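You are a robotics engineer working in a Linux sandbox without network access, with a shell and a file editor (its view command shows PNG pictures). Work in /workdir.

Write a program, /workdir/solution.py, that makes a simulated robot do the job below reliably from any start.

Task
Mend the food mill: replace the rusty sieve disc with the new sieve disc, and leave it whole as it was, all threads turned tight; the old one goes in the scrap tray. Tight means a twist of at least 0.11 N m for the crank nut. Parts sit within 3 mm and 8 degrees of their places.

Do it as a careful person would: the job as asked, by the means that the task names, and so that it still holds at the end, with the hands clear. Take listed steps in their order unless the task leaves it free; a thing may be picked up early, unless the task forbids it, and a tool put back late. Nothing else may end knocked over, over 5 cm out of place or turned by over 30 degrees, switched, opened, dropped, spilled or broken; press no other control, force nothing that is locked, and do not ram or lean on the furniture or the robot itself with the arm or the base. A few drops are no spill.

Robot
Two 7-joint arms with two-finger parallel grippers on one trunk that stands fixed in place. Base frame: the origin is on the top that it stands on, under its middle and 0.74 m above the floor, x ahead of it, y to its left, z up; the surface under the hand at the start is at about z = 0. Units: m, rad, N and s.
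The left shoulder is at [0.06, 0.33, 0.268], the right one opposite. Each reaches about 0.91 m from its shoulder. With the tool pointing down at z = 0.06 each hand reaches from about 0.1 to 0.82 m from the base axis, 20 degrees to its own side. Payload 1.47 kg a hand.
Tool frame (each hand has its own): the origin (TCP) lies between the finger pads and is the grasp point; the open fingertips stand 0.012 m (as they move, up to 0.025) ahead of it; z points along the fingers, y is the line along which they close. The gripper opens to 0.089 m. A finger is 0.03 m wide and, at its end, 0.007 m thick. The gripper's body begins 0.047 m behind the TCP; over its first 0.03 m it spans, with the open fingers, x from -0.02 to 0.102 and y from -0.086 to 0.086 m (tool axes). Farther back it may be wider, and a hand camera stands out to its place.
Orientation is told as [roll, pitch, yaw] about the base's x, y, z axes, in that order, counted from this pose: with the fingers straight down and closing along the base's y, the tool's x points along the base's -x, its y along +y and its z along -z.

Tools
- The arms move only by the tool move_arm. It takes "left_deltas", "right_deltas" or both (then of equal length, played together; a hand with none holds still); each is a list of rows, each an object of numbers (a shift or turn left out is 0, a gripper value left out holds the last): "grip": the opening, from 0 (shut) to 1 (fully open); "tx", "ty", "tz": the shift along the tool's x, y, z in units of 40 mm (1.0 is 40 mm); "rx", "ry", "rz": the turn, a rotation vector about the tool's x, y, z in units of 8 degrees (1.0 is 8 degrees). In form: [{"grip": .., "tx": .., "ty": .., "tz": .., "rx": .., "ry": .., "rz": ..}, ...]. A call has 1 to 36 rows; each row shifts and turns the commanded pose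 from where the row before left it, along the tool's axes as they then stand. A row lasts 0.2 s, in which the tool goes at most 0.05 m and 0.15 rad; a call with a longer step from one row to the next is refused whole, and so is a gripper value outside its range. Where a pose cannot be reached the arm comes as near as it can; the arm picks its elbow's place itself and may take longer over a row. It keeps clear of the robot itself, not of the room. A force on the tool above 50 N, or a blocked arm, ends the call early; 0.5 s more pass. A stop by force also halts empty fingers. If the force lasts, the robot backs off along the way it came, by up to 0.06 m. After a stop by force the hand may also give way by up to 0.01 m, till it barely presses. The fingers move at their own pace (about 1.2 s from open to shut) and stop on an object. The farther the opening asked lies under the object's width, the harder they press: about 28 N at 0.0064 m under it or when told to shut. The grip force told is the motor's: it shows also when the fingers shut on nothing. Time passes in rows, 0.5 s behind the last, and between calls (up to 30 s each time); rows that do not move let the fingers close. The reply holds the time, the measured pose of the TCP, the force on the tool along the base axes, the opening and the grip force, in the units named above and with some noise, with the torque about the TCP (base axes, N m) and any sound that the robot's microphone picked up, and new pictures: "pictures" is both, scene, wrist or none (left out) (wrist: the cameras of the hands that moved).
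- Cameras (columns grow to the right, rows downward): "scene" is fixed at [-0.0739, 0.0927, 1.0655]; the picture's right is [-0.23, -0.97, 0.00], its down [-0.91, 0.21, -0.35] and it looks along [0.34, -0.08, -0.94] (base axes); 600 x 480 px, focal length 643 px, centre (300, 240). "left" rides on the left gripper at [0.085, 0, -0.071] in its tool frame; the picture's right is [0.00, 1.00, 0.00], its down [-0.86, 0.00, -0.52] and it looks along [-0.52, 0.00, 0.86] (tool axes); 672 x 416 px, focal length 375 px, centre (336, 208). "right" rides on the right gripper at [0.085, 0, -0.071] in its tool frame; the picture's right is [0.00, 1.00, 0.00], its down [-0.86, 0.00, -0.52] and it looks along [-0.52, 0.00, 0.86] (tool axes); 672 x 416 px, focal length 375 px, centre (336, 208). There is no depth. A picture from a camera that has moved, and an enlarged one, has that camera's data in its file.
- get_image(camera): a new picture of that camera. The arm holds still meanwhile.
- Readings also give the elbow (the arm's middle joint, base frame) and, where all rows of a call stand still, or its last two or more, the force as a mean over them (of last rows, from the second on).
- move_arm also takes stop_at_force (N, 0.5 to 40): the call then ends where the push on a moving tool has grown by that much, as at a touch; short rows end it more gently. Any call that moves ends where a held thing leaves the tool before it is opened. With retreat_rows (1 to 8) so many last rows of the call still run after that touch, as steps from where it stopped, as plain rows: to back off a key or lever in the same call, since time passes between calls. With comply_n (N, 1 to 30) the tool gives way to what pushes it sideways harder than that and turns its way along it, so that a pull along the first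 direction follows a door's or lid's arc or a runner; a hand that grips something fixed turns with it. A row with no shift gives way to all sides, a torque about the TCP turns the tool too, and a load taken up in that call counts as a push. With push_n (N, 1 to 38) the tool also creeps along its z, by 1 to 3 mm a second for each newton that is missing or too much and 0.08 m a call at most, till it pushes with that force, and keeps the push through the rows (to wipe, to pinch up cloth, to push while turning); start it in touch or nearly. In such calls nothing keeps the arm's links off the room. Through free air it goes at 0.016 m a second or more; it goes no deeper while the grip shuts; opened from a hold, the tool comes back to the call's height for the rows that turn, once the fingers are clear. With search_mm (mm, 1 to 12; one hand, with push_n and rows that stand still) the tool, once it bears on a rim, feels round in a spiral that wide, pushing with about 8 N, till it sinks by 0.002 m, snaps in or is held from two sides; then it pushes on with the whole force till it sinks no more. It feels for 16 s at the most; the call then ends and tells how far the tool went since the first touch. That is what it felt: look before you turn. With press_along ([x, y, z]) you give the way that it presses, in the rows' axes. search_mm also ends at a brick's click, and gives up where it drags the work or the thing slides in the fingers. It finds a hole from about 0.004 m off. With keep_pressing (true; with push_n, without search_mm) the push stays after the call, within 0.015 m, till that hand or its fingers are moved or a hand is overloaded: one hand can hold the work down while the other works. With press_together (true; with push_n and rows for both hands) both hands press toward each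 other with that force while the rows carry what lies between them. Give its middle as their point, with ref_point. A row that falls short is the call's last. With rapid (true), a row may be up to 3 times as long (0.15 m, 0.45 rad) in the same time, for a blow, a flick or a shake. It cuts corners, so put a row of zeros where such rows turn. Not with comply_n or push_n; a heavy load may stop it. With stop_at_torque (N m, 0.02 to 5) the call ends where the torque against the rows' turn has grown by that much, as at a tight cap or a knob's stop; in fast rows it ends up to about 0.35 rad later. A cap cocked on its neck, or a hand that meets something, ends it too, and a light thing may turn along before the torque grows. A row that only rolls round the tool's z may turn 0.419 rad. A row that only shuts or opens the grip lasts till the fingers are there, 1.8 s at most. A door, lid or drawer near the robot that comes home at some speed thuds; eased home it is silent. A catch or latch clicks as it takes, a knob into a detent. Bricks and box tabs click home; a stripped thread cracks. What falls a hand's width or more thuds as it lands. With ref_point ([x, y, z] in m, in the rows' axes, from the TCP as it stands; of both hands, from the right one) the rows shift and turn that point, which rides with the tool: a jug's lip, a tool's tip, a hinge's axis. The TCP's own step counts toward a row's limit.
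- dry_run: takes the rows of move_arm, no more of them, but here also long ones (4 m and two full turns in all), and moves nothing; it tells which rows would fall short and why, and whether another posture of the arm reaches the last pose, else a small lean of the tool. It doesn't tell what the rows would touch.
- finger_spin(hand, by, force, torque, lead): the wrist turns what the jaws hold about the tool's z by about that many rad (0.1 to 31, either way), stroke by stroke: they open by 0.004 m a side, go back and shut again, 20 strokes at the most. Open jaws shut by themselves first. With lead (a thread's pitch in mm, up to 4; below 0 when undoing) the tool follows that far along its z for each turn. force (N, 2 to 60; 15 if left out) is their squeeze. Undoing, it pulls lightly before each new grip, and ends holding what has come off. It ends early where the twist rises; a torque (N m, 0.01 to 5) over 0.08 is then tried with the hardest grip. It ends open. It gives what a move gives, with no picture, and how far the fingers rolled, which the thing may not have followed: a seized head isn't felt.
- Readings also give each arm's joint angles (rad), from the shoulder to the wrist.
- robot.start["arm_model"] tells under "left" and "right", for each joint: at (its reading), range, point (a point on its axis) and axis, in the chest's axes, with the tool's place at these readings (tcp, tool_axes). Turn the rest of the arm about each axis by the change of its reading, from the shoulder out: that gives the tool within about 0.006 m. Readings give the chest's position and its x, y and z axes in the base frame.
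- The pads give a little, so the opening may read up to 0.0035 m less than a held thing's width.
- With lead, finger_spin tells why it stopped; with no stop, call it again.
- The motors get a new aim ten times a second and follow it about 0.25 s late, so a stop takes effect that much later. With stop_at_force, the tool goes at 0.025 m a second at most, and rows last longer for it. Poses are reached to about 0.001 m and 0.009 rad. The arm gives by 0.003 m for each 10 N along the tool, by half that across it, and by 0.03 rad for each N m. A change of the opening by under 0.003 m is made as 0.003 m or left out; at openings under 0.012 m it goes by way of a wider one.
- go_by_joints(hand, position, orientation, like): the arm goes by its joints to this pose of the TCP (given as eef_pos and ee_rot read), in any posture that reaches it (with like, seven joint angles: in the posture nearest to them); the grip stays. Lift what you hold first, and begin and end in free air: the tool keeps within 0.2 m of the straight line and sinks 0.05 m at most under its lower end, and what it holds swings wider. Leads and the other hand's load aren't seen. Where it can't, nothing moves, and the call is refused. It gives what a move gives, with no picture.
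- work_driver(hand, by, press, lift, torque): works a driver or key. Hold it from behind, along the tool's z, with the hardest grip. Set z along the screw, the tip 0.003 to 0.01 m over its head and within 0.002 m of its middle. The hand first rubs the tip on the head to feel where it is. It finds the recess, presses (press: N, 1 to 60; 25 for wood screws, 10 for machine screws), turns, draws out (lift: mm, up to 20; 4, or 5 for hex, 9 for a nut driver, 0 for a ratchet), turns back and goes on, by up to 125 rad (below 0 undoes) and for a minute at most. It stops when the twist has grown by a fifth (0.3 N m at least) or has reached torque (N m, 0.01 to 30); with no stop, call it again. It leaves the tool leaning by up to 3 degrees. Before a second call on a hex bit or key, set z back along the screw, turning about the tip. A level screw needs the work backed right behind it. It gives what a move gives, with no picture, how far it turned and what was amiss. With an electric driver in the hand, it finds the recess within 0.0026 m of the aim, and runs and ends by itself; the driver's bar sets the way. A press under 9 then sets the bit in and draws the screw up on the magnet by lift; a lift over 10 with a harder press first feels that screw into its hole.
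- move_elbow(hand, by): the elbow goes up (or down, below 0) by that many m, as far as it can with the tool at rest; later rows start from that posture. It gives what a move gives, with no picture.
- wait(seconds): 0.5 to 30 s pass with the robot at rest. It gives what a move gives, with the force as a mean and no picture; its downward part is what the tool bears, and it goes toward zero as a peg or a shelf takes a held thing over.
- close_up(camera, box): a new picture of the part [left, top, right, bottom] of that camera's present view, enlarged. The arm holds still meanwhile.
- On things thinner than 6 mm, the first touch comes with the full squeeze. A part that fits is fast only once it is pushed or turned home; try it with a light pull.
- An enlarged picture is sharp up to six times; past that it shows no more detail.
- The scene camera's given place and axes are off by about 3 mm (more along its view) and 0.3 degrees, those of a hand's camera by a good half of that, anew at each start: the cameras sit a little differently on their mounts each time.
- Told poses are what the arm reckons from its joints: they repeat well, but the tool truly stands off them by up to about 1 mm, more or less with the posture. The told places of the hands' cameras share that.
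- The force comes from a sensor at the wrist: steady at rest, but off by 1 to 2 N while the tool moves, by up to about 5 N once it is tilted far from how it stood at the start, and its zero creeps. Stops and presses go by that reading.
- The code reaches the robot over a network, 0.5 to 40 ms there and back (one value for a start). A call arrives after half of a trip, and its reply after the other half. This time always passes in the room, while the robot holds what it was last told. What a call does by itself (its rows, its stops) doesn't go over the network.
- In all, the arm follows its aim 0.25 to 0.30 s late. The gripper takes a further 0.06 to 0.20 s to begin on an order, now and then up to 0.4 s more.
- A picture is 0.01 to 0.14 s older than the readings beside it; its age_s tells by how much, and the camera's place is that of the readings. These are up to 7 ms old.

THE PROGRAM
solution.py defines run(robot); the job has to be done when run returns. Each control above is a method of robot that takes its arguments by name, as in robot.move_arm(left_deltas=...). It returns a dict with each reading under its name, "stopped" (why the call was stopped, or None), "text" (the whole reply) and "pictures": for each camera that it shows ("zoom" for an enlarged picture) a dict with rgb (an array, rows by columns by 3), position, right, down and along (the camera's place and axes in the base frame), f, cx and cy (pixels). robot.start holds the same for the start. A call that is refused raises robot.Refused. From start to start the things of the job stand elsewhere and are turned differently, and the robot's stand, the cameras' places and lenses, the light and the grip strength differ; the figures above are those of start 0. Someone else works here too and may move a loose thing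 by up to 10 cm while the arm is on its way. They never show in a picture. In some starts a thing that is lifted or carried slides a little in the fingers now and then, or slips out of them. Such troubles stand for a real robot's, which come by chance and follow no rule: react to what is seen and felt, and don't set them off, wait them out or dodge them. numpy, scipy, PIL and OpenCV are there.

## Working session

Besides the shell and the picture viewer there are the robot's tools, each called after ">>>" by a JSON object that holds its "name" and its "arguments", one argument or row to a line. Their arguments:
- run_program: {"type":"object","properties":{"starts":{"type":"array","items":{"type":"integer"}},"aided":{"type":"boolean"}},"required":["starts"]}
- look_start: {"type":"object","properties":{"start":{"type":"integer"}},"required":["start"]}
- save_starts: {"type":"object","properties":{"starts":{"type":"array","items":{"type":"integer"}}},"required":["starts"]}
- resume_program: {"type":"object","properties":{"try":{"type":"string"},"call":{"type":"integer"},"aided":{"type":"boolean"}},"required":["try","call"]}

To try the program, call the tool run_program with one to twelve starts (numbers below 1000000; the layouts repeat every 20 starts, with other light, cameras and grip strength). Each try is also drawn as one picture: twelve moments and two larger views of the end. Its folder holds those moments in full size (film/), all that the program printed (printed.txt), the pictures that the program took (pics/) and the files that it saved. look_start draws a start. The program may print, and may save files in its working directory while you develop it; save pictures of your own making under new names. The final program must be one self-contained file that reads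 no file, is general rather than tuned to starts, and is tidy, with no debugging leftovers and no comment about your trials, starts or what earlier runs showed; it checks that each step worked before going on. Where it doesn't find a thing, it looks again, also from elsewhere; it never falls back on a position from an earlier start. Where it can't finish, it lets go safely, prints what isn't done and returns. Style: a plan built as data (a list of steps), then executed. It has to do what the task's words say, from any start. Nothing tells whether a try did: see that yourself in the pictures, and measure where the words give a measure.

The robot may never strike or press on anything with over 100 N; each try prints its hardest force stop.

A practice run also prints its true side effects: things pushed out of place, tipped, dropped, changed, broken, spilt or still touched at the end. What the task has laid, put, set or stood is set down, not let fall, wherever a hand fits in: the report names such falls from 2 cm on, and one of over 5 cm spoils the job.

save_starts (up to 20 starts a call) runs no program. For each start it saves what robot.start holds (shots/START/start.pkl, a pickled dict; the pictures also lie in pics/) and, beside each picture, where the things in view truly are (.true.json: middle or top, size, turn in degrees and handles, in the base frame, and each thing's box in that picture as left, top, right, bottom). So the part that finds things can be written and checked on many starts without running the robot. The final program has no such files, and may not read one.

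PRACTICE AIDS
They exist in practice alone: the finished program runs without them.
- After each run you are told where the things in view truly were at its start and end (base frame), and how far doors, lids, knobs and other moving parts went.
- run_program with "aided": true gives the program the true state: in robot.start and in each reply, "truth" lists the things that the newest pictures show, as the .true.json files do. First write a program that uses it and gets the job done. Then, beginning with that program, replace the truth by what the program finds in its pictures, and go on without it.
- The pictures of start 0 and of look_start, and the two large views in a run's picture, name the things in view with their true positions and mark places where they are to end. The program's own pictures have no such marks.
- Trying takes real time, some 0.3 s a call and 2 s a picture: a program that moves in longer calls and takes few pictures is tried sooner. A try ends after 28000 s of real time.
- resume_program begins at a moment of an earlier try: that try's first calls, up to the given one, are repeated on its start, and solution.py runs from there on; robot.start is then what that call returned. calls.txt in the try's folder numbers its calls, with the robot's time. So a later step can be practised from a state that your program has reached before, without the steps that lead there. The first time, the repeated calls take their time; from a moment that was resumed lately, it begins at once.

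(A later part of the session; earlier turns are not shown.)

```bash
cd /workdir; cat src/i_handling.py
```

```text
# ---------------------------------------------------------------- taking parts and putting them down

PALM_Z = 0.072          # the TCP's height where the palm touches the post
HOLD_DOWN, EASE_OFF = lift_row(-0.0012), lift_row(0.0012)   # a push on the nut keeps the mill from turning along
SPREAD = 0.018          # how much wider than a part the fingers are opened


class Handling(Scene):
    """Takes parts from wherever they are, and sets them down."""

    def __init__(self, robot):
        super().__init__(robot)
        self.free_turn = 0.0    # how far the nut can surely be turned before it bears

    # -------- choosing

    @staticmethod
    def first_in_reach(hand, options, limit):
        """Of the options (cost, poses to go through, choice), the cheapest choice that the arm can carry out."""
        failed = []
        for cost, poses, choice in sorted(options, key=lambda option: option[0]):
            if cost > limit or len(failed) > 24:
                break
            if all(poses[-1].angle_to(pose) > 0.16 for pose in failed):
                if hand.reaches(*poses):
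                    note('chosen', hand.name, cost, len(options), len(failed), poses[-1].p, np.degrees(poses[-1].lean), hand.roll_for(poses[-1].p, poses[-1].yaw))  #D
                    return choice
                failed.append(poses[-1])
        note('none', hand.name, len(options), len(failed), min([option[0] for option in options], default=0))  #D
        return None

    def poised(self, grasp):
        """The pose from which the hand comes at a part, along its fingers."""
        return grasp.backed(max(0.055, (0.175 if self.over_mill(grasp.p) else 0.095) - grasp.p[2]))

    def ways_to_take(self, hand, part, holds):
        pose, seat, relief = self.pose_of(part), self.mill @ self.seats[part], self.relief(but=part)
        for hold in holds:
            grasp, opening = pose @ hold.pose.inverse(), hold.width + SPREAD
            if grasp.tilt > 1.15 or part in self.fitted and hold.pose.tilt > 0.01:
                continue
            cost = hold.cost + hand.strain(grasp) + 10 * max(0.0, -hold.pose.apply(part.shape.middle)[0]) * (part is CRANK)
            if part.period and part.is_held_true(hold.pose):
                cost += max(0.0, abs(hand.roll_for(seat.p, seat.yaw - hold.pose.yaw) - np.pi) - 2.2)
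            if part not in self.fitted:
                body = grasp.apply(hull(opening))
                cost += relief.crowding(np.vstack([body + by * grasp.R[:, 2] for by in (0, 0.03, 0.06)]))
                if cost == np.inf or not fits_round(hold.pose.apply(part.shape.cloud), hold.width, opening):
                    continue
            yield cost, (self.poised(grasp), grasp), hold

    def choose_hold(self, part):
        """The hand to take the part with, and its hold: if possible one that the part can be fitted with."""
        hands = (self.left, self.right) if part is OLD_DISC else (self.right, self.left)
        for askew in (False, True):
            for hand in hands:
                if apart(self.pose_of(part).p, hand.base) < 0.8:
                    self.use(hand)
                    options = list(self.ways_to_take(hand, part, part.all_holds if askew else part.true_holds))
                    hold = self.first_in_reach(hand, options, 9 if askew else 1.5)
                    if hold:
                        return hand, hold
        cover = next((other for other in (CRANK, PADDLE) if other in self.fitted), None)
        if part in self.fitted or not self.over_mill(self.pose_of(part).p) or cover is None:
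            raise Trouble(f'there is no way to take the {part.name}')
        self.lay_aside(cover)
        self.lose(part, self.lying[part])
        self.seek(part)
        return self.choose_hold(part)

    def spot_for(self, hand):
        """A free place for the held part: near the mill, in easy reach, and away from all that is tall or unknown."""
        spots = self.table.grid.reshape(-1, 3)
        way = self.mill.p + np.linspace(0.3, 0.9, 5)[:, None, None] * (spots - self.mill.p)
        headroom = self.table.room(self.footprints(tall_only=True) + [(foot, 0.1) for foot in ROBOT_FEET])(spots)
        cost = (np.linalg.norm(spots - self.mill.p, axis=1) + 5 * hand.discomfort(spots)
                + 12 * np.maximum(0, hand.part.radius + 0.05 - self.table.room(self.footprints())(spots))
                + 5 * np.maximum(0, 0.13 - headroom) + (0.7 if hand.hold.tilt < 0.5 else 4) * np.maximum(0, 0.2 - headroom)
                + 5 * np.maximum(0, 0.06 - self.table.room([])(way)).max(axis=0))
        log_map(self, spots[cost.argmin()], cost.min())  #D
        return spots[cost.argmin()]

    def placing(self, hand, spot):
        """The hand's pose that sets its part on the spot, as nearly upright as the hand can lean."""
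        hold, shape, relief = hand.hold, hand.part.shape, self.relief()
        righting = np.cross(hold.R[:, 2], UP)
        righting *= hold.tilt / max(np.linalg.norm(righting), 1e-9)
        cloud, body, options = hold.apply(shape.cloud), hull(round(hand.opening + 0.016, 3)), []
        for angle in np.arange(hold.tilt, -1e-6, -0.08):
            lean = turned(righting * angle / max(hold.tilt, 1e-9))
            under_part, under_hand = -(cloud @ lean[2]).min(), -(body @ lean[2]).min()
            fall = max(0.0, under_hand - under_part)
            if fall > 0.01 or angle > 1.15:
                continue
            for roll in np.arange(0.6, 5.75, 0.15):
                R = turned(hand.yaw_for(spot, roll) * UP) @ lean
                pose = Pose(at_height(spot - R @ hold.apply(shape.middle), spot[2] + under_part + fall), R)
                cost = 2 * (hold.tilt - angle) + 20 * fall + hand.strain(pose) + relief.crowding(pose.apply(body))
                options.append((cost, (pose.raised(0.09), pose), pose))
        pose = self.first_in_reach(hand, options, 9)
        if pose is None:
            raise Trouble(f'there is no way to set the {hand.part.name} down at {spot.round(2)}')
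        return pose

    # -------- taking a part

    def fetch(self, part):
        """Gets the part into a hand, from the mill or from where it lies; gives that hand."""
        for _ in range(5):
            hand, hold = self.choose_hold(part)
            if self.approach(hand, part, hold):
                break
        else:
            raise Trouble(f'the {part.name} does not stay in its place')
        if part in self.fitted or stands(self.lying[part]):
            pose = self.grip_by_sight(hand, part, hold)
        else:
            pose = self.grip_by_feel(hand, part, hold)
        if part is NUT and part in self.fitted:
            self.unscrew(hand)
            pose = hand.pose @ hold.pose
        hand.part, hand.hold = part, hand.pose.inverse() @ pose
        hand.hold.p[1] = hold.pose.p[1]
        self.forget(part)
        hand.rise(by_feel=pose.p[2] > 0.002)
        return hand

    def approach(self, hand, part, hold):
        """Brings the open hand before the part; tells whether the part is still there."""
        hand.travel(self.poised(self.pose_of(part) @ hold.pose.inverse()), opening=hold.width + SPREAD)
        if part not in self.fitted and not stands(self.lying[part]):
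            return True
        view = self.look(hand)
        if self.track(hand, view, part) > 0.012:
            return False
        if part is CRANK and part in self.fitted:
            self.see_in_place(hand, view, part, loose=True)
        return True

    def come_round(self, hand, part, grasp):
        hand.settle(self.poised(grasp), 0.001)
        on_palm = part in self.fitted and grasp.p[2] < PALM_Z
        if hand.feel(grasp, 3, slowly=0.014 if on_palm else 0.004) and not (on_palm and hand.pose.p[2] < PALM_Z + 0.002):
            raise Trouble(f'the hand met something on its way down to the {part.name}')
        hand.play([STILL])

    def grip_by_sight(self, hand, part, hold):
        """Comes down round the part, centres the fingers on it and shuts them; gives its pose."""
        self.come_round(hand, part, self.pose_of(part) @ hold.pose.inverse())
        pose = self.see_in_place(hand, self.look(hand), part, loose=part is CRANK and part in self.fitted)
        off = (hand.pose.inverse() @ pose @ hold.pose.inverse()).p * (1, 1, 0)
        if np.linalg.norm(off) > 0.0012:
            hand.go(Pose(hand.pose.apply(off), hand.pose.R))
        hand.shut_on(part, hold.width)
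        return pose

    def grip_by_feel(self, hand, part, hold):
        """Takes a part that lies askew. A touch may shift it, so it counts as lost until it is held."""
        pose = self.lying[part]
        self.lose(part, pose)
        self.come_round(hand, part, pose @ hold.pose.inverse())
        hand.shut_on(part, hold.width)
        del self.lost[part]
        return pose

    def nut_turned(self, angle):
        self.fitted[NUT] = Pose(max(NUT.seat_z, self.fitted[NUT].p[2] + PITCH * angle / (2 * np.pi)) * UP)
        self.free_turn = max(0.0, self.free_turn + angle)

    def regrip_nut(self, hand, direction):
        hand.regrip(self.fitted[NUT].p[2] - NUT.true_holds[0].pose.p[2], direction)

    def unscrew(self, hand):
        """Turns the gripped nut stroke by stroke, until a light pull shows it to be off its thread."""
        self.nut_turned(0.0)
        if self.fitted[NUT].p[2] > POST_TOP - 0.005 and not hand.tug():
            return
        if hand.room_to_turn(1) < 2.5:
            self.regrip_nut(hand, 1)
        hand.play([HOLD_DOWN] + roll_rows(1.4, 0.06, PITCH) + [EASE_OFF])
        note('loosened', hand.pose.p, hand.reading('force'), hand.twist)  #D
        for _ in range(16):
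            angle = hand.room_to_turn(1)
            hand.play(roll_rows(angle, 0.41, PITCH) + [STILL])
            note('undo', self.free_turn, hand.pose.p, hand.reading('force'), hand.opening, hand.wrist)  #D
            if not hand.tug():
                return
            hand.play(roll_rows(-0.4, 0.41, PITCH))     # so that it is not let go on the very end of its thread
            self.nut_turned(angle - 0.4)
            self.regrip_nut(hand, 1)
        raise Trouble('the nut does not come off')

    # -------- putting a part down

    def set_down(self, hand, spot, hold_seen):
        """Lowers the held part by feel until it bears, lets go and looks how it has come to rest."""
        part, target = hand.part, self.placing(hand, spot)
        if hand.route(target):
            hand.travel(target.raised(0.09))
        hand.go(Pose(at_height(target.p, hand.pose.p[2]), target.R))
        bears = hand.feel(target.raised(-0.014), 3, slowly=0.024, crawl=0.0025)
        note('contact', bears, hand.pose.p[2] - target.p[2], np.degrees((hand.pose @ hand.hold).tilt))  #D
        if hold_seen and (not bears or hand.pose.p[2] > target.p[2] + 0.016):
            raise Trouble(f'the {part.name} did not come to stand')
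        pose = Pose(at_height(hand.pose.p, target.p[2]), hand.pose.R) @ hand.hold
        hand.let_go()
        self.lose(part, pose)
        hand.go(hand.pose.backed(0.07), step=0.02)
        if hold_seen and pose.tilt < 0.12:
            self.put(part, Pose.at(at_height(pose.p, 0.0), pose.yaw))
            self.track(hand, self.look(hand), part)
        else:
            self.seek(part)

    def park(self, hand):
        """Sets the held part down on a free place."""
        part, spot = hand.part, self.spot_for(hand)
        self.shunned.append(spot)       # until it has proved good
        hand.travel(self.placing(hand, spot).raised(0.09))
        view = self.look(hand)
        hold_seen = self.see_hold(hand, view)
        ground = spot + np.vstack([ring(share * (part.radius + 0.015), 0.0, 24) for share in (0.3, 0.55, 0.8, 1.0)])
        held = hand.pose @ hand.hold
        ground = ground[view.open_to(ground, [(part.shape, Pose(held.p + shift, held.R)) for shift in ring(0.005, 0.0, 6)])]
        note('ground', len(ground), view.shows_table(ground).sum())  #D
        if hold_seen and np.count_nonzero(~view.shows_table(ground)) > 12:
            raise Trouble('something lies on the chosen place')
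        self.set_down(hand, spot, hold_seen)
        self.shunned.pop()

    def is_scrapped(self, part):
        pose = self.lying.get(part)
        return part is OLD_DISC and pose is not None and self.over_tray(pose.p, 0.054) and pose.apply(part.shape.middle)[2] < 0.025

    def lay_aside(self, part):
        """Gets the part to stand upright on the open table; one that has fallen over may take several rounds."""
        for _ in range(6):
            pose = self.lying.get(part)
            if self.is_scrapped(part) or pose is not None and stands(pose) and not self.over_tray(pose.p):
                return
            self.park(self.fetch(part))
        raise Trouble(f'the {part.name} does not come to stand upright')
```

```bash
cd /workdir; cat src/j_job.py src/k_plan.py; cat devhooks.py xdrop.py build.py t9.py
```

```text
# ---------------------------------------------------------------- the job

AIMS = [(0, 0), (1, 0), (-1, 0), (0, 1), (0, -1), (2, 0), (-2, 0)]      # in units of a part's play
TIGHT = 0.165           # the twist that the nut is turned to


class Job(Handling):
    """The actions that the plan is made of. After trouble and recover, each can be begun again."""

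    def scrap(self, part):
        if self.is_scrapped(part):
            return
        hand = self.fetch(part)
        for z in (0.13, 0.06):
            for _ in range(5):
                pose = self.placing(hand, self.lying[TRAY].p + TRAY_FLOOR * UP)
                hand.travel(Pose(pose.p + z * UP - 0.025 * heading(pose.yaw), pose.R))      # so that three of its sides are in view
                view = self.look(hand)
                hold_seen = self.see_hold(hand, view)
                if self.track(hand, view, TRAY) < 0.012:
                    break
            else:
                raise Trouble('the tray does not stay in its place')
        self.set_down(hand, self.lying[TRAY].p + TRAY_FLOOR * UP, hold_seen)
        if not self.is_scrapped(part):
            raise Trouble(f'the {part.name} does not lie in the tray')

    # -------- putting a part on the post

    def seat_of(self, hand, part):
        """Where the held part has to come to lie."""
        if part is CRANK:
            paddle = self.pose_of(PADDLE)
            return Pose.at(at_height(paddle.p, part.seat_z), paddle.yaw + self.seats[CRANK].yaw - self.seats[PADDLE].yaw)
        if part is PADDLE:
            return self.mill @ self.seats[part] @ Pose.at((0, 0, 0), 0.035)     # tightening drags it back by that
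        roll = np.pi + hand.side * 2.6 if part is NUT else hand.easy_roll
        return Pose.at(at_height(self.mill.p, part.seat_z), hand.yaw_for(self.mill.p, roll) + hand.hold.yaw)

    def bring(self, part):
        """Fetches the part, once all that goes under it is in, and holds it over the post; gives the hand and the seat."""
        for lower in STACK[:STACK.index(part)]:
            self.fit(lower)
        hand = self.fetch(part)
        for _ in range(5):
            if not part.is_held_true(hand.hold):
                break
            seat = self.seat_of(hand, part)
            hand.travel(Pose(at_height(seat.p, CLEAR_Z + 0.002), seat.R) @ hand.hold.inverse())
            view = self.look(hand)
            if not self.see_hold(hand, view):
                break
            if self.track_mill(hand, view) < 0.008 and part.is_held_true(hand.hold):
                if part is CRANK:
                    self.see_in_place(hand, view, PADDLE)
                return hand, self.seat_of(hand, part)
        raise Trouble(f'the {part.name} cannot be brought true over the post')

    def is_seated(self, part):
        return part in self.fitted and self.fitted[part].p[2] < part.seat_z + 0.005

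    def fit(self, part):
        """Slides the part onto the post, trying next to the aim where it meets an edge."""
        if self.is_seated(part):
            return
        hand, seat = self.bring(part)
        if not any(self.enter(hand, part, Pose(seat.p + hand.pose.R @ [x, y, 0] * part.play, seat.R)) for x, y in AIMS):
            raise Trouble(f'the {part.name} does not go onto the post')
        hand.let_go()
        self.lose(part, seat)       # until it has been seen there
        hand.rise()
        view = self.look(hand)
        if self.track_mill(hand, view) > 0.015:
            raise Trouble('the mill has moved')
        self.put(part, Pose(at_height(self.mill.p, part.seat_z), seat.R))
        self.see_in_place(hand, view, part, loose=True)
        if not self.is_seated(part):
            raise Trouble(f'the {part.name} stands too high')
        if part is not CRANK:
            self.fitted[part] = Pose.at(part.seat_z * UP, self.fitted[part].yaw)

    def over_entry(self, hand, part, seat):
        """Brings the part to just above where it slides on; gives the hand's pose for the seated part."""
        home = seat @ hand.hold.inverse()
        start = home.raised(part.entry_z - part.seat_z + 0.004)
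        if hand.pose.p[2] > start.p[2] + 0.004:
            hand.settle(Pose(at_height(start.p, hand.pose.p[2]), start.R), 0.0015)
            if hand.feel(start, 4, slowly=0.003):
                raise Trouble(f'the {part.name} met something over the post')
        else:
            hand.go(Pose(at_height(hand.pose.p, start.p[2]), hand.pose.R))
        hand.settle(start, 0.4 * part.play)
        return home

    def enter(self, hand, part, seat):
        """One try at sliding the part down to that seat; tells whether it got there."""
        home = self.over_entry(hand, part, seat)
        depth = part.entry_z - part.seat_z
        note('enter', hand.pose.p, home.p)  #D
        if hand.feel(home.raised(depth - 0.007), 4, slowly=0.02, crawl=0.0015) and hand.pose.p[2] > home.p[2] + depth - 0.004:
            note('stalled', hand.pose.p[2] - home.p[2] - depth, hand.reading('force'))  #D
            return False
        lowest = max(home.p[2], PALM_Z + 0.002)
        hand.slide(Pose(at_height(home.p, lowest - 0.003 * (lowest == home.p[2])), home.R), 5, slowly=0.008)
        note('down', hand.pose.p[2] - lowest, hand.reading('force'))  #D
        if hand.pose.p[2] > lowest + 0.004:
            raise Trouble(f'the {part.name} sticks on the post')
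        return True

    # -------- the nut

    def start_nut(self):
        """Sets the nut on the post and turns it under a light push; a light pull shows whether its thread has taken."""
        hand, seat = self.bring(NUT)
        if not hand.feel(self.over_entry(hand, NUT, seat), 3, slowly=0.02, crawl=0.0015):
            raise Trouble('the nut did not meet the post')
        nut = hand.pose @ hand.hold
        note('nut on post', nut.p, hand.reading('force'))  #D
        angles = np.arange(0.135, hand.room_to_turn(-1), 0.135)
        hand.part = None
        self.lose(NUT, nut)         # until it is known to be fast
        hand.play(hand.rows_through([Pose.at(nut.p, nut.yaw - angle) @ hand.hold.inverse() for angle in angles]), push_n=4)
        nut = hand.pose @ hand.hold
        note('first stroke', nut.p, hand.reading('force'), hand.wrist)  #D
        fast = hand.tug()
        del self.lost[NUT]
        if not fast:
            hand.part = NUT
            raise Trouble('the thread does not take')
        self.fitted[NUT], self.free_turn = Pose(nut.p[2] * UP), self.free_turn - angles[-1]
        if hand.pose.tilt > 0.03 or apart(hand.pose.p, nut.p) > 0.0015:
            hand.play([grip_row(hand.opening + 0.012)])
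            hand.settle(Pose.at(nut.p - NUT.true_holds[0].pose.p[2] * UP, hand.pose.yaw), 0.0008)
            hand.shut_on(NUT, hand.gripped_width)

    def tighten(self):
        if self.working.opening > self.working.gripped_width + 0.005:
            self.start_nut()
        hand = self.working
        for _ in range(16):
            self.regrip_nut(hand, -1)
            fast = min(hand.room_to_turn(-1), max(0.0, self.free_turn - 2.3))
            slow = max(0.0, hand.room_to_turn(-1) - fast - 0.1)
            rows = roll_rows(-fast, 0.41, PITCH) + roll_rows(-slow, 0.13, PITCH)
            bears = hand.play(rows + [STILL], stop_at_torque=0.07 if slow else 0.12)
            self.nut_turned(-fast - slow)
            note('do', fast, slow, bears, hand.pose.p, hand.twist, hand.opening, hand.wrist)  #D
            if bears and self.snug(hand):
                hand.let_go()
                return
        raise Trouble('the nut does not get tight')

    def snug(self, hand):
        """Turns on in small steps and reads the twist at rest; tells whether the nut is tight."""
        if hand.room_to_turn(-1) < 1.0:
            self.regrip_nut(hand, -1)
        twists = []
        while len(twists) < 26:
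            hand.play(([] if twists else [HOLD_DOWN]) + roll_rows(-0.044, 0.1) + [STILL] * 2)
            twists.append(hand.twist)
            note('snug', hand.twist, hand.opening, hand.reading('force'), hand.pose.p, np.degrees(hand.pose.yaw))  #D
            if twists[-1] >= TIGHT or min(twists[-8:]) >= 0.125 and len(twists) >= 8:
                return True
            if len(twists) >= 7 and max(twists[-7:]) < 0.04:
                break
        return False

    # -------- at the end, and after trouble

    def inspect(self):
        """Looks from two sides whether every part sits in its place."""
        hand, views = self.working, []
        for turn in (0.0, 1.5 if hand.easy_roll < np.pi else -1.5):
            hand.travel(hand.over(self.mill.p, 0.18, hand.easy_roll + turn), opening=0.06)
            views.append(self.look(hand))
            if self.track_mill(hand, views[-1]) > 0.015:
                raise Trouble('the mill has moved')
        for part in reversed(STACK):
            seat = self.mill @ self.seats[part]
            pose = find_near(views, part, Pose(seat.p, self.pose_of(part).R), self.in_the_way(hand, but=part), loose=True)
            compare(part.name, pose)  #D
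            if pose is None or np.linalg.norm(pose.p - seat.p) > 0.003 or pose.tilt > 0.14:
                raise Trouble(f'the {part.name} does not sit in its place')
            self.fitted[part] = self.mill.inverse() @ pose

    def clear_hands(self):
        for hand in (self.left, self.right):
            hand.rest()

    def empty_hands(self):
        for hand in (self.left, self.right):
            if not hand.part and hand.opening < 0.036:
                hand.let_go()
            hand.rise(by_feel=True)
            if hand.part:
                self.park(hand)

    def recover(self):
        """Empties the hands, finds what is lost, and stands every loose part upright on the open table."""
        self.empty_hands()
        for thing in list(self.lost):
            self.seek(thing)
        for part in [thing for thing in self.lying if thing is not TRAY]:
            self.lay_aside(part)


# ---------------------------------------------------------------- the plan

@dataclass
class Step:
    aim: str
    action: object
    arguments: tuple = ()
    tries: int = 8


PLAN = [
    Step('find the mill, the tray and the new disc', Job.survey, tries=2),
    Step('note how the mill is built', Job.study_mill),
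    Step('undo the crank nut and lay it aside', Job.lay_aside, (NUT,)),
    Step('lift the crank off and lay it aside', Job.lay_aside, (CRANK,)),
    Step('lift the paddle out and lay it aside', Job.lay_aside, (PADDLE,)),
    Step('put the rusty disc in the scrap tray', Job.scrap, (OLD_DISC,)),
    Step('put the new disc in', Job.fit, (NEW_DISC,)),
    Step('put the paddle back', Job.fit, (PADDLE,)),
    Step('put the crank back', Job.fit, (CRANK,)),
    Step('start the crank nut on its thread', Job.start_nut),
    Step('turn the crank nut tight', Job.tighten),
    Step('check that the mill is whole', Job.inspect, tries=2),
    Step('take the hands clear', Job.clear_hands),
]
LAST_RESORT = [
    Step('set down what is held', Job.empty_hands, tries=3),
    Step('take the hands clear', Job.clear_hands, tries=1),
]


def carry_out(job, step):
    """Tries the step, recovering after each trouble; tells whether it is done."""
    for attempt in range(step.tries):
        try:
            if attempt and step in PLAN:
                job.recover()
            note('=====', step.aim); snapshot(job, step, attempt)  #D
            step.action(job, *step.arguments)
            return True
        except Exception as trouble:
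            print(f'{step.aim}: {trouble}')
            trace(trouble)  #D
            if isinstance(trouble, Slipped):
                job.lose(trouble.part, trouble.pose)
    return False


def run(robot):
    job = Job(robot)
    for number, step in enumerate(PLAN):
        if skip(job, number): continue  #D
        if not carry_out(job, step):
            for resort in LAST_RESORT:
                carry_out(job, resort)
            print('Not done: ' + '; '.join(rest.aim for rest in PLAN[number:]))
            return
    print('The mill is mended.')


# ======== development hooks
import pickle as _pk, traceback as _tb, time as _time
np.set_printoptions(suppress=True, precision=4, linewidth=200)
_D = dict(n=0, t=0.0, truth={}, views=[], job=None, maps=[], pics=0)
_NAMES = {'new sieve disc': 'sieve disc', 'paddle': 'mill paddle', 'crank': 'mill crank'}
def _fmt(x):
    if isinstance(x, (float, np.floating)): return round(float(x), 4)
    if isinstance(x, np.ndarray): return x.round(4 if np.abs(x).max() < 1 else 1)
    return x
import builtins as _bi
def note(*a):
    with open('log.txt', 'a') as f: _bi.print(f"  [{_D['n']} {_D['t']:.0f}s]", *map(_fmt, a), file=f)
def print(*a): _bi.print(f"[{_D['n']}]", *a); note('PRINT', *a)
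def log_call(link, control, arguments, reply):
    _D['n'] += 1; _D['t'] = reply.get('t', _D['t'])
    if reply.get('stopped') and 'asked' not in reply['stopped']: note('STOP', control, reply['stopped'])
    for k in reply:
        if 'sound' in k or 'hear' in k: print('SOUND', reply[k])
    if control == 'dry_run' and 'fall short' in reply['text']: note('dry', reply['text'][:230].replace(chr(10), ' '))
    if control == 'get_image': _D['truth'] = {t['name']: t for t in reply.get('truth') or []}
def log_view(job, hand, view):
    _D['job'] = job
    P = lambda p: None if p is None else (p.p.copy(), p.R.copy())
    _D['views'].append(dict(n=_D['n'], hand=hand.name, pose=P(hand.pose), opening=hand.opening, mount=P(hand.mount), tint=hand.palette, part=hand.part and hand.part.name,
                            hold=P(hand.hold), mill=P(job.mill), fitted={k.name: P(v) for k, v in job.fitted.items()}, lying={k.name: P(v) for k, v in job.lying.items()}, truth=_D['truth'], joints=hand.reading('joint angles'), lost={k.name: P(v) for k, v in job.lost.items()}))
    _pk.dump(_D['views'], open('views.pkl', 'wb'))
def log_map(job, spot, cost):
    note('spot', spot, cost)
    im = np.dstack([job.table.known * 200] * 3).astype(np.uint8)
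    for c, r in job.footprints(): im[job.table.distance(c) < r] = (200, 100, 0)
    im[job.table.distance(spot) < 0.02] = (0, 0, 255)
    cv2.imwrite(f"map{_D['n']}.png", cv2.resize(im.transpose(1, 0, 2)[::-1, ::-1], None, fx=4, fy=4, interpolation=cv2.INTER_NEAREST))
def compare(name, pose):
    t = _D['truth'].get(_NAMES.get(name, name))
    if not t or 'centre' not in t or pose is None: return
    off = {'crank': (0.0317, 0, 0.0168), 'paddle': (0.009, 0, 0.034), 'food mill bowl': (-0.0513, 0.0085, 0.059), 'crank nut': (0, 0, 0.0085)}.get(name, (0, 0, 0.01))
    a = np.radians(t['yaw'])
    c = Pose.at(pose.p, a + (0 if name in ('crank', 'paddle', 'food mill bowl') else 0)).apply(off) if name != 'crank' else pose.apply(off)
    note('   truth', name, 'err mm', ((c - t['centre']) * 1e3).round(1), 'yaw', round(np.degrees(pose.yaw), 1), t['yaw'], 'tilt', round(np.degrees(pose.tilt), 1), t['tilt'], 'at', t['centre'])
_run = run
def run(robot):
    try: _run(robot)
    except Exception: _tb.print_exc(); print(_tb.format_exc())
    note('end')
import io as _io, base64 as _b64, zlib as _zl
_THINGS = {t.name: t for t in (TRAY, OLD_DISC, NEW_DISC, PADDLE, CRANK, NUT)}
_RESUME = None
def trace(e):
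    if not isinstance(e, Trouble): print(_tb.format_exc())
def snapshot(job, step, attempt=0):
    _D['step'] = step
    class P(_pk.Pickler):
        def persistent_id(self, o):
            if isinstance(o, Thing): return ('T', o.name)
            if isinstance(o, Link): return ('L',)
            if isinstance(o, Hand): return ('H', o.name)
            if isinstance(o, Pose): return ('P', o.p.tolist(), o.R.tolist())
            if isinstance(o, Table): return ('M', np.packbits(o.known).tobytes())
    f = _io.BytesIO(); P(f).dump((PLAN.index(step) if step in PLAN else -1, _D['n'], job.__dict__, job.left.__dict__, job.right.__dict__))
    open(f"state_{_D['n']}.txt", 'w').write(_b64.b64encode(_zl.compress(f.getvalue())).decode())
def skip(job, number):
    global _RESUME
    if _RESUME is None: return False
    if isinstance(_RESUME, str):
        class U(_pk.Unpickler):
            def persistent_load(self, i):
                if i[0] == 'T': return _THINGS[i[1]]
                if i[0] == 'L': return job.left.link
                if i[0] == 'H': return hands[i[1]]
                if i[0] == 'P': return Pose(np.array(i[1]), np.array(i[2]))
                t = Table(); t.known = np.unpackbits(np.frombuffer(i[1], np.uint8))[:t.known.size].reshape(t.known.shape).astype(bool); return t
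        hands = dict(left=job.left, right=job.right)
        _RESUME, _D['n'], j, l, r = U(_io.BytesIO(_zl.decompress(_b64.b64decode(_RESUME)))).load()
        job.__dict__.update(j); job.left.__dict__.update(l); job.right.__dict__.update(r)
    if number < _RESUME: return True
    _RESUME = None
    return False

# forced drops, for testing the recovery
_DROP_P, _DROP_ONLY, _DROP_SEED, _DROP_SHARE = 0.5, None, 0, None
_go = Hand.go
_dropped = dict(seen=set(), rng=None)
def _go_drop(self, target, step=0.035, opening=None):
    if self.part and apart(self.pose.p, target.p) > 0.06 and _D.get('step') and self.part in (_D['step'].arguments or (NUT,)):
        key = _D['step'].aim
        if _dropped['rng'] is None: _dropped['rng'] = np.random.default_rng(_DROP_SEED + int(abs(self.link.robot.start['left_eef_pos'][0] * 1e4 + self.link.robot.start['right_eef_pos'][1] * 1e7)))
        if key not in _dropped['seen']:
            _dropped['seen'].add(key); rng = _dropped['rng']
            chance, share = rng.random(), float(np.clip(rng.uniform(-0.2, 1.1), 0, 1))
            share = share if _DROP_SHARE is None else _DROP_SHARE
            if chance < _DROP_P and (_DROP_ONLY is None or any(w in key for w in _DROP_ONLY)):
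                rows = self.rows_through(self.path(self.pose, target, step)); k = int(share * len(rows))
                print('FORCED DROP', self.part.name, round(share, 2))
                part = self.part; self.part = None
                self.play(rows[:k] + [dict(row, **grip_row(self.opening + 0.008)) for row in (rows[k:] + [STILL] * 4)[:4]])
                self.part = part
                self.play([grip_row(0.0)])
    return _go(self, target, step, opening)
Hand.go = _go_drop
import glob, sys, re
s=''.join(open(f).read() for f in sorted(glob.glob('/workdir/src/*.py')))
if 'final' in sys.argv: s=''.join(l for l in s.splitlines(True) if not l.rstrip().endswith('#D'))
else:
    s+=open('/workdir/devhooks.py').read()
    for f in sys.argv[1:]:
        s+= "\n_RESUME = %r\n" % open(f).read() if f.endswith('.txt') else open(f).read()
compile(s,'solution.py','exec'); open('/workdir/solution.py','w').write(s); print(len(s.splitlines()),'lines')
# offline test of find_fallen on every logged search:  t9.py [run-glob ...] [part=word] [max=N]
from t7 import *
import re, multiprocessing as mp
NAME={t.name:t for t in TN}
def cases(runs):
    for r in runs:
        for d in sorted(glob.glob(f'/workdir/runs/{r}*')):
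            if not os.path.exists(d+'/views.pkl'): continue
            for m in re.finditer(r'\[(\d+) \d+s\] fallen ([a-z ]+) \[',open(d+'/log.txt').read()): yield os.path.basename(d),int(m[1]),m[2]
LOG=[]
def one(c):
    run,n,name=c; part=NAME[name]; V=runviews(G,run+'/../'+run) if 0 else runviews(G,run); ns=[k for k in V.ns if k<=n][-3:]; vs=[V(k) for k in ns]
    t=next((v.truth[TN[part]] for v in vs if TN[part] in v.truth),None); LOG.clear(); G['note']=lambda *a:LOG.append(a); t0=time.process_time()
    v=vs[-1]; z=v.hand_pose.p[2]
    job=Job(type('R',(),dict(start={}))); job.mill,job.fitted,job.lying=v.mill,v.fitted,v.lying; job.forget(part)
    pose=job.make_out(job.right,vs,part,v.hand_pose.p,z,v.mill@Pose(part.seat_z*UP))
    off={CRANK:(0.0317,0,0.0168),PADDLE:(0.009,0,0.034),NUT:(0,0,0.0085)}.get(part,(0,0,0.01))
    fits=[a for a in LOG if a[0]=='fallen'][-1][2]
    err=None if pose is None or t is None else np.linalg.norm(pose.apply(off)-t['centre'])*1e3
    txt=f"{run} {n} {name} z{z:.2f} dist {t and round(apart(t['centre'],v.hand_pose.p),2)} true tilt {t and t['tilt']} -> "+('none' if pose is None else f"err {err and round(err,1)} tilt {np.degrees(pose.tilt):.0f}")+f" | {[a[1] for a in LOG if a[0]=='anchors']} {time.process_time()-t0:.0f}s "+' '.join(f"{s}@{tuple(map(float,p))}/{a}" for s,p,a in fits[:3])
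    c=pose.apply(off) if pose is not None else np.array(t['centre'] if t else v.hand_pose.p)
    return txt,np.hstack([draw(u,[(part.shape,pose,others(v,part))],2,crop=(c,(220,220) if part is NUT else (330,330)))[::1] for u in vs])
if __name__=='__main__':
    opt=dict(a.split('=') for a in sys.argv[1:] if '=' in a)
    C=[c for c in cases([a for a in sys.argv[1:] if '=' not in a]) if opt.get('part','') in c[2] and ('n' not in opt or str(c[1]) in opt['n'].split(','))]
    seen={}; C=[c for c in C if seen.setdefault(c[0],[]).append(0) or len(seen[c[0]])<=int(opt.get('max',99))]
    with mp.Pool(int(os.cpu_count())) as p: R=p.map(one,C,1)
    for k,(t,_) in enumerate(R): print(k,t)
    sheet([i for _,i in R],int(opt.get('cols',3)))
```

```bash
cd /workdir; cat t7.py dev.py; time OMP_NUM_THREADS=1 OPENBLAS_NUM_THREADS=1 python3 t9.py 035 cols=2
```

```text
from dev import *
import sys
G={'note':note}; G.update(compare=lambda *a:0); exec(src(),G); globals().update({k:v for k,v in G.items() if k[0]!='_'})
def others(v,part): return [(k.shape,v.mill@p) for k,p in v.fitted.items() if k is not part]+[(k.shape,p) for k,p in v.lying.items() if k is not part]+[(RIM,v.mill)]
TN={NEW_DISC:'sieve disc',PADDLE:'mill paddle',CRANK:'mill crank',NUT:'crank nut',OLD_DISC:'rusty sieve disc'}
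CASES=[('030_start4',(194,196,198),NEW_DISC),('030_start4',(200,202,204),CRANK),('030_start4',(200,202,204),PADDLE),('030_start4',(223,225,227),NUT)]
if __name__=='__main__':
  ims=[]
  for run,ns,part in CASES:
    V=runviews(G,run); vs=[V(n) for n in ns if n in V.E]; t0=time.time()
    t=next(v.truth[TN[part]] for v in vs if TN[part] in v.truth)
    pose=find_fallen(vs,part,vs[0].hand_pose.p,0.22,vs[0].mill,others(vs[0],part))
    print(part.name,len(vs),t['centre'],t['tilt'],'->',pose and (pose.apply(part.shape.middle),np.degrees(pose.tilt)),round(time.time()-t0,1),'s')
    ims.append(draw(vs[1],[(part.shape,pose)],2,crop=(t['centre'],(390,330))))
  sheet(ims,4)
import numpy as np, cv2, json, glob, os, pickle, time
from PIL import Image
np.set_printoptions(suppress=True,precision=4,linewidth=200)
def src(*names): return ''.join(open(f).read() for f in sorted(glob.glob('/workdir/src/*.py')) if not names or os.path.basename(f)[0] in names)
VERBOSE=[True]
def note(*a):
    if VERBOSE[0]: print('     .',*[round(x,3) if isinstance(x,float) else x for x in a])
CAM=np.array([[0,1,0],[-0.8547,0,-0.5191],[-0.5191,0,0.8547]]).T
FLIP=np.diag([-1.,1,-1])
def loadpic(path):
    d=json.load(open(path[:-4]+'.json')); d['rgb']=np.array(Image.open(path).convert('RGB')); return d
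def toolof(G,d):
    R=np.array([d['right'],d['down'],d['along']]).T@CAM.T
    return G['Pose'](np.array(d['position'])-R@np.array([0.0854,0,-0.0705]),R@FLIP)
def view(G,path,opening=0.05,mount=None,tint=None,hand=None):
    d=loadpic(path); v=G['View'](d,hand or toolof(G,d),opening,mount or G['Pose'](),tint); v.rgb=d['rgb']; return v
def draw(v,items,scale=1,fingers=False,crop=None):
    im=cv2.resize(v.rgb,None,fx=scale,fy=scale,interpolation=cv2.INTER_CUBIC)
    if fingers:
        e=cv2.resize(v.free,None,fx=scale,fy=scale,interpolation=cv2.INTER_NEAREST); e=cv2.morphologyEx(e,cv2.MORPH_GRADIENT,np.ones((2,2),np.uint8))>0; im[e]=(0,128,255)
    for k,it in enumerate(items):
        sh,pose=it[:2]
        if pose is None: continue
        p,t=v.edges(sh,pose,it[2] if len(it)>2 else ())
        if len(p)==0: continue
        for q in (v.project(pose.apply(p))+0.5)*scale-0.5: cv2.circle(im,(int(round(q[0]*16)),int(round(q[1]*16))),16,[(0,255,0),(255,0,255),(255,255,0),(0,255,255)][k%4],-1,cv2.LINE_AA,4)
    if crop is not None:
        c=((v.project(np.array(crop[0]))+0.5)*scale).astype(int); w,h=crop[1]
        x=np.clip(c[0]-w//2,0,max(0,im.shape[1]-w)); y=np.clip(c[1]-h//2,0,max(0,im.shape[0]-h)); im=im[y:y+h,x:x+w]
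    return im
def sheet(ims,cols,out='/workdir/a.png',scale=1):
    w=max(i.shape[1] for i in ims);h=max(i.shape[0] for i in ims)
    W=np.zeros((h*((len(ims)+cols-1)//cols),w*cols,3),np.uint8)
    for k,i in enumerate(ims): W[(k//cols)*h:(k//cols)*h+i.shape[0],(k%cols)*w:(k%cols)*w+i.shape[1]]=i
    if scale!=1: W=cv2.resize(W,None,fx=scale,fy=scale,interpolation=cv2.INTER_AREA)
    Image.fromarray(W).save(out)
def runviews(G,run):
    """Views of a dev run, keyed by call number; each has .e (the logged state)."""
    L=pickle.load(open(glob.glob(f'/workdir/runs/{run}*/views.pkl')[0],'rb')); F=[f for f in sorted(glob.glob(f'/workdir/runs/{run}*/pics/*.png')) if '/000_' not in f]
    P=lambda p: None if p is None else G['Pose'](*p)
    T={t.name:t for t in map(G.get,('TRAY','OLD_DISC','NEW_DISC','PADDLE','CRANK','NUT'))}
    cams=[toolof(G,json.load(open(f[:-4]+'.json'))) for f in F]; E={}; k=0; tints={}
    for e in L:
        while k<len(F) and (np.linalg.norm(cams[k].p-e['pose'][0])>0.004 or cams[k].angle_to(P(e['pose']))>0.03): k+=1
        if k<len(F): E[e['n']]=(e,F[k]); k+=1
    def V(n,mount=None):
        e,f=E[n]
        if e['hand'] not in tints: e0,f0=next(x for x in E.values() if x[0]['hand']==e['hand']); tints[e['hand']]=e['tint'] if isinstance(e['tint'],tuple) else view(G,f0,e0['opening']).palette
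        v=view(G,f,e['opening'],mount or P(e['mount']),tints[e['hand']],P(e['pose'])); v.e=e; v.mill=P(e['mill']); v.hold=P(e['hold']); v.part=T.get(e['part'])
        v.fitted={T[k]:P(p) for k,p in e['fitted'].items()}; v.lying={T[k]:P(p) for k,p in e['lying'].items()}; v.truth=e['truth']; return v
    V.ns=list(E); V.E=E
    return V
0 035_start11 102 crank z0.24 dist 0.03 true tilt 165 -> err 1.2 tilt 168 | [0, 199] 4s 0.74@(0.414, 0.076, 0.02)/168 0.49@(0.416, 0.074, 0.006)/11 0.35@(0.263, 0.142, 0.055)/53
1 035_start11 108 crank z0.24 dist 0.22 true tilt 165 -> err 2.9 tilt 165 | [136, 145] 6s 0.66@(0.414, 0.077, 0.02)/165 0.66@(0.417, 0.075, 0.016)/161 0.65@(0.416, 0.076, 0.017)/161
2 035_start11 137 crank z0.24 dist 0.01 true tilt 165 -> err 1.0 tilt 167 | [0, 21] 2s 0.74@(0.415, 0.076, 0.019)/167 0.74@(0.415, 0.076, 0.019)/166 0.51@(0.412, 0.078, 0.003)/16
3 035_start11 167 crank z0.24 dist 0.06 true tilt 78 -> err 5.5 tilt 88 | [0, 129] 3s 0.56@(0.487, -0.315, 0.018)/88 0.55@(0.489, -0.314, 0.02)/96 0.55@(0.486, -0.315, 0.014)/83
4 035_start20 257 crank z0.24 dist 0.03 true tilt 78 -> err 1.4 tilt 83 | [0, 140] 3s 0.63@(0.343, -0.402, 0.019)/83 0.63@(0.344, -0.402, 0.018)/77 0.63@(0.344, -0.402, 0.018)/77
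5 035_start20 307 crank z0.24 dist 0.01 true tilt 0 -> err 2.2 tilt 3 | [0, 253] 4s 0.87@(0.294, -0.285, -0.002)/3 0.87@(0.294, -0.285, -0.001)/3 0.87@(0.294, -0.285, -0.001)/2
6 035_start23 192 new sieve disc z0.24 dist 0.02 true tilt 0 -> err 1.1 tilt 0 | [1189, 6440] 6s 0.87@(0.3, -0.351, 0.0)/0 0.05@(0.226, -0.095, 0.042)/48 -0.14@(0.22, -0.092, 0.03)/175
real	0m17.007s
user	0m29.537s
sys	0m0.482s
```

```bash
cd /workdir; time OMP_NUM_THREADS=1 OPENBLAS_NUM_THREADS=1 python3 t9.py 034 max=3 cols=2; ls runs | tail -30
```

```text
0 034_start12 81 crank nut z0.24 dist 0.13 true tilt 0 -> err 0.5 tilt 1 | [786, 14] 9s 0.35@(0.399, -0.045, 0.117)/1 0.34@(0.4, -0.045, 0.117)/2 0.33@(0.4, -0.045, 0.117)/0
1 034_start12 87 crank nut z0.24 dist 0.0 true tilt 0 -> none | [967, 1] 8s 0.12@(0.4, -0.045, 0.117)/1 0.11@(0.4, -0.046, 0.117)/4 0.11@(0.398, -0.046, 0.117)/6
2 034_start12 121 crank nut z0.24 dist 0.05 true tilt 90 -> err 1.0 tilt 91 | [74, 206] 10s 0.37@(0.459, -0.321, 0.018)/91 0.23@(0.443, -0.315, 0.016)/90 0.2@(0.44, -0.315, 0.018)/83
3 034_start18 83 crank nut z0.24 dist 0.06 true tilt 90 -> err 3.6 tilt 91 | [948, 3] 4s 0.28@(0.398, -0.004, 0.048)/91 0.21@(0.399, -0.002, 0.046)/79 0.19@(0.399, -0.004, 0.049)/82
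4 034_start18 120 crank nut z0.24 dist 0.04 true tilt 90 -> none | [795, 1] 4s 0.2@(0.399, -0.004, 0.048)/84 0.19@(0.399, -0.005, 0.048)/91 0.14@(0.399, -0.004, 0.05)/83
5 034_start20 83 crank nut z0.24 dist 0.14 true tilt 90 -> err 2.0 tilt 91 | [837, 15] 5s 0.4@(0.236, -0.095, 0.048)/91 0.37@(0.222, -0.082, 0.047)/86 0.37@(0.237, -0.095, 0.049)/91
6 034_start20 89 crank nut z0.24 dist 0.39 true tilt 90 -> none | [0, 8] 1s 0.0@(0.219, -0.04, 0.109)/0 0.0@(0.219, -0.04, 0.109)/0 -0.51@(0.335, -0.279, 0.019)/93
7 034_start21 87 crank nut z0.24 dist 0.1 true tilt 90 -> none | [254, 86] 10s 0.16@(0.345, 0.169, 0.004)/26 0.15@(0.344, 0.17, 0.002)/24 0.12@(0.342, 0.171, 0.005)/26
8 034_start21 93 crank nut z0.24 dist 0.12 true tilt 90 -> err 2.9 tilt 91 | [13, 169] 10s 0.48@(0.353, 0.164, 0.012)/91 0.48@(0.352, 0.164, 0.014)/92 0.0@(0.204, -0.065, 0.109)/0
9 034_start21 121 crank nut z0.24 dist 0.2 true tilt 90 -> none | [130, 101] 5s 0.18@(0.354, 0.171, 0.004)/36 0.18@(0.352, 0.168, 0.008)/32 0.17@(0.354, 0.171, 0.004)/50
022_start7
022_start9
023_start7
024_start11
025_start7
026_start11
027_start7
028_start10
029_start4
030_start4
031_start13
031_start14
031_start15
031_start16
031_start19
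031_start2
032_start19
033_start10
034_start12
034_start18
034_start20
034_start21
035_start11
035_start12
035_start18
035_start20
035_start21
035_start22
035_start23
035_start7
real	0m36.422s
user	1m8.121s
sys	0m0.410s
```

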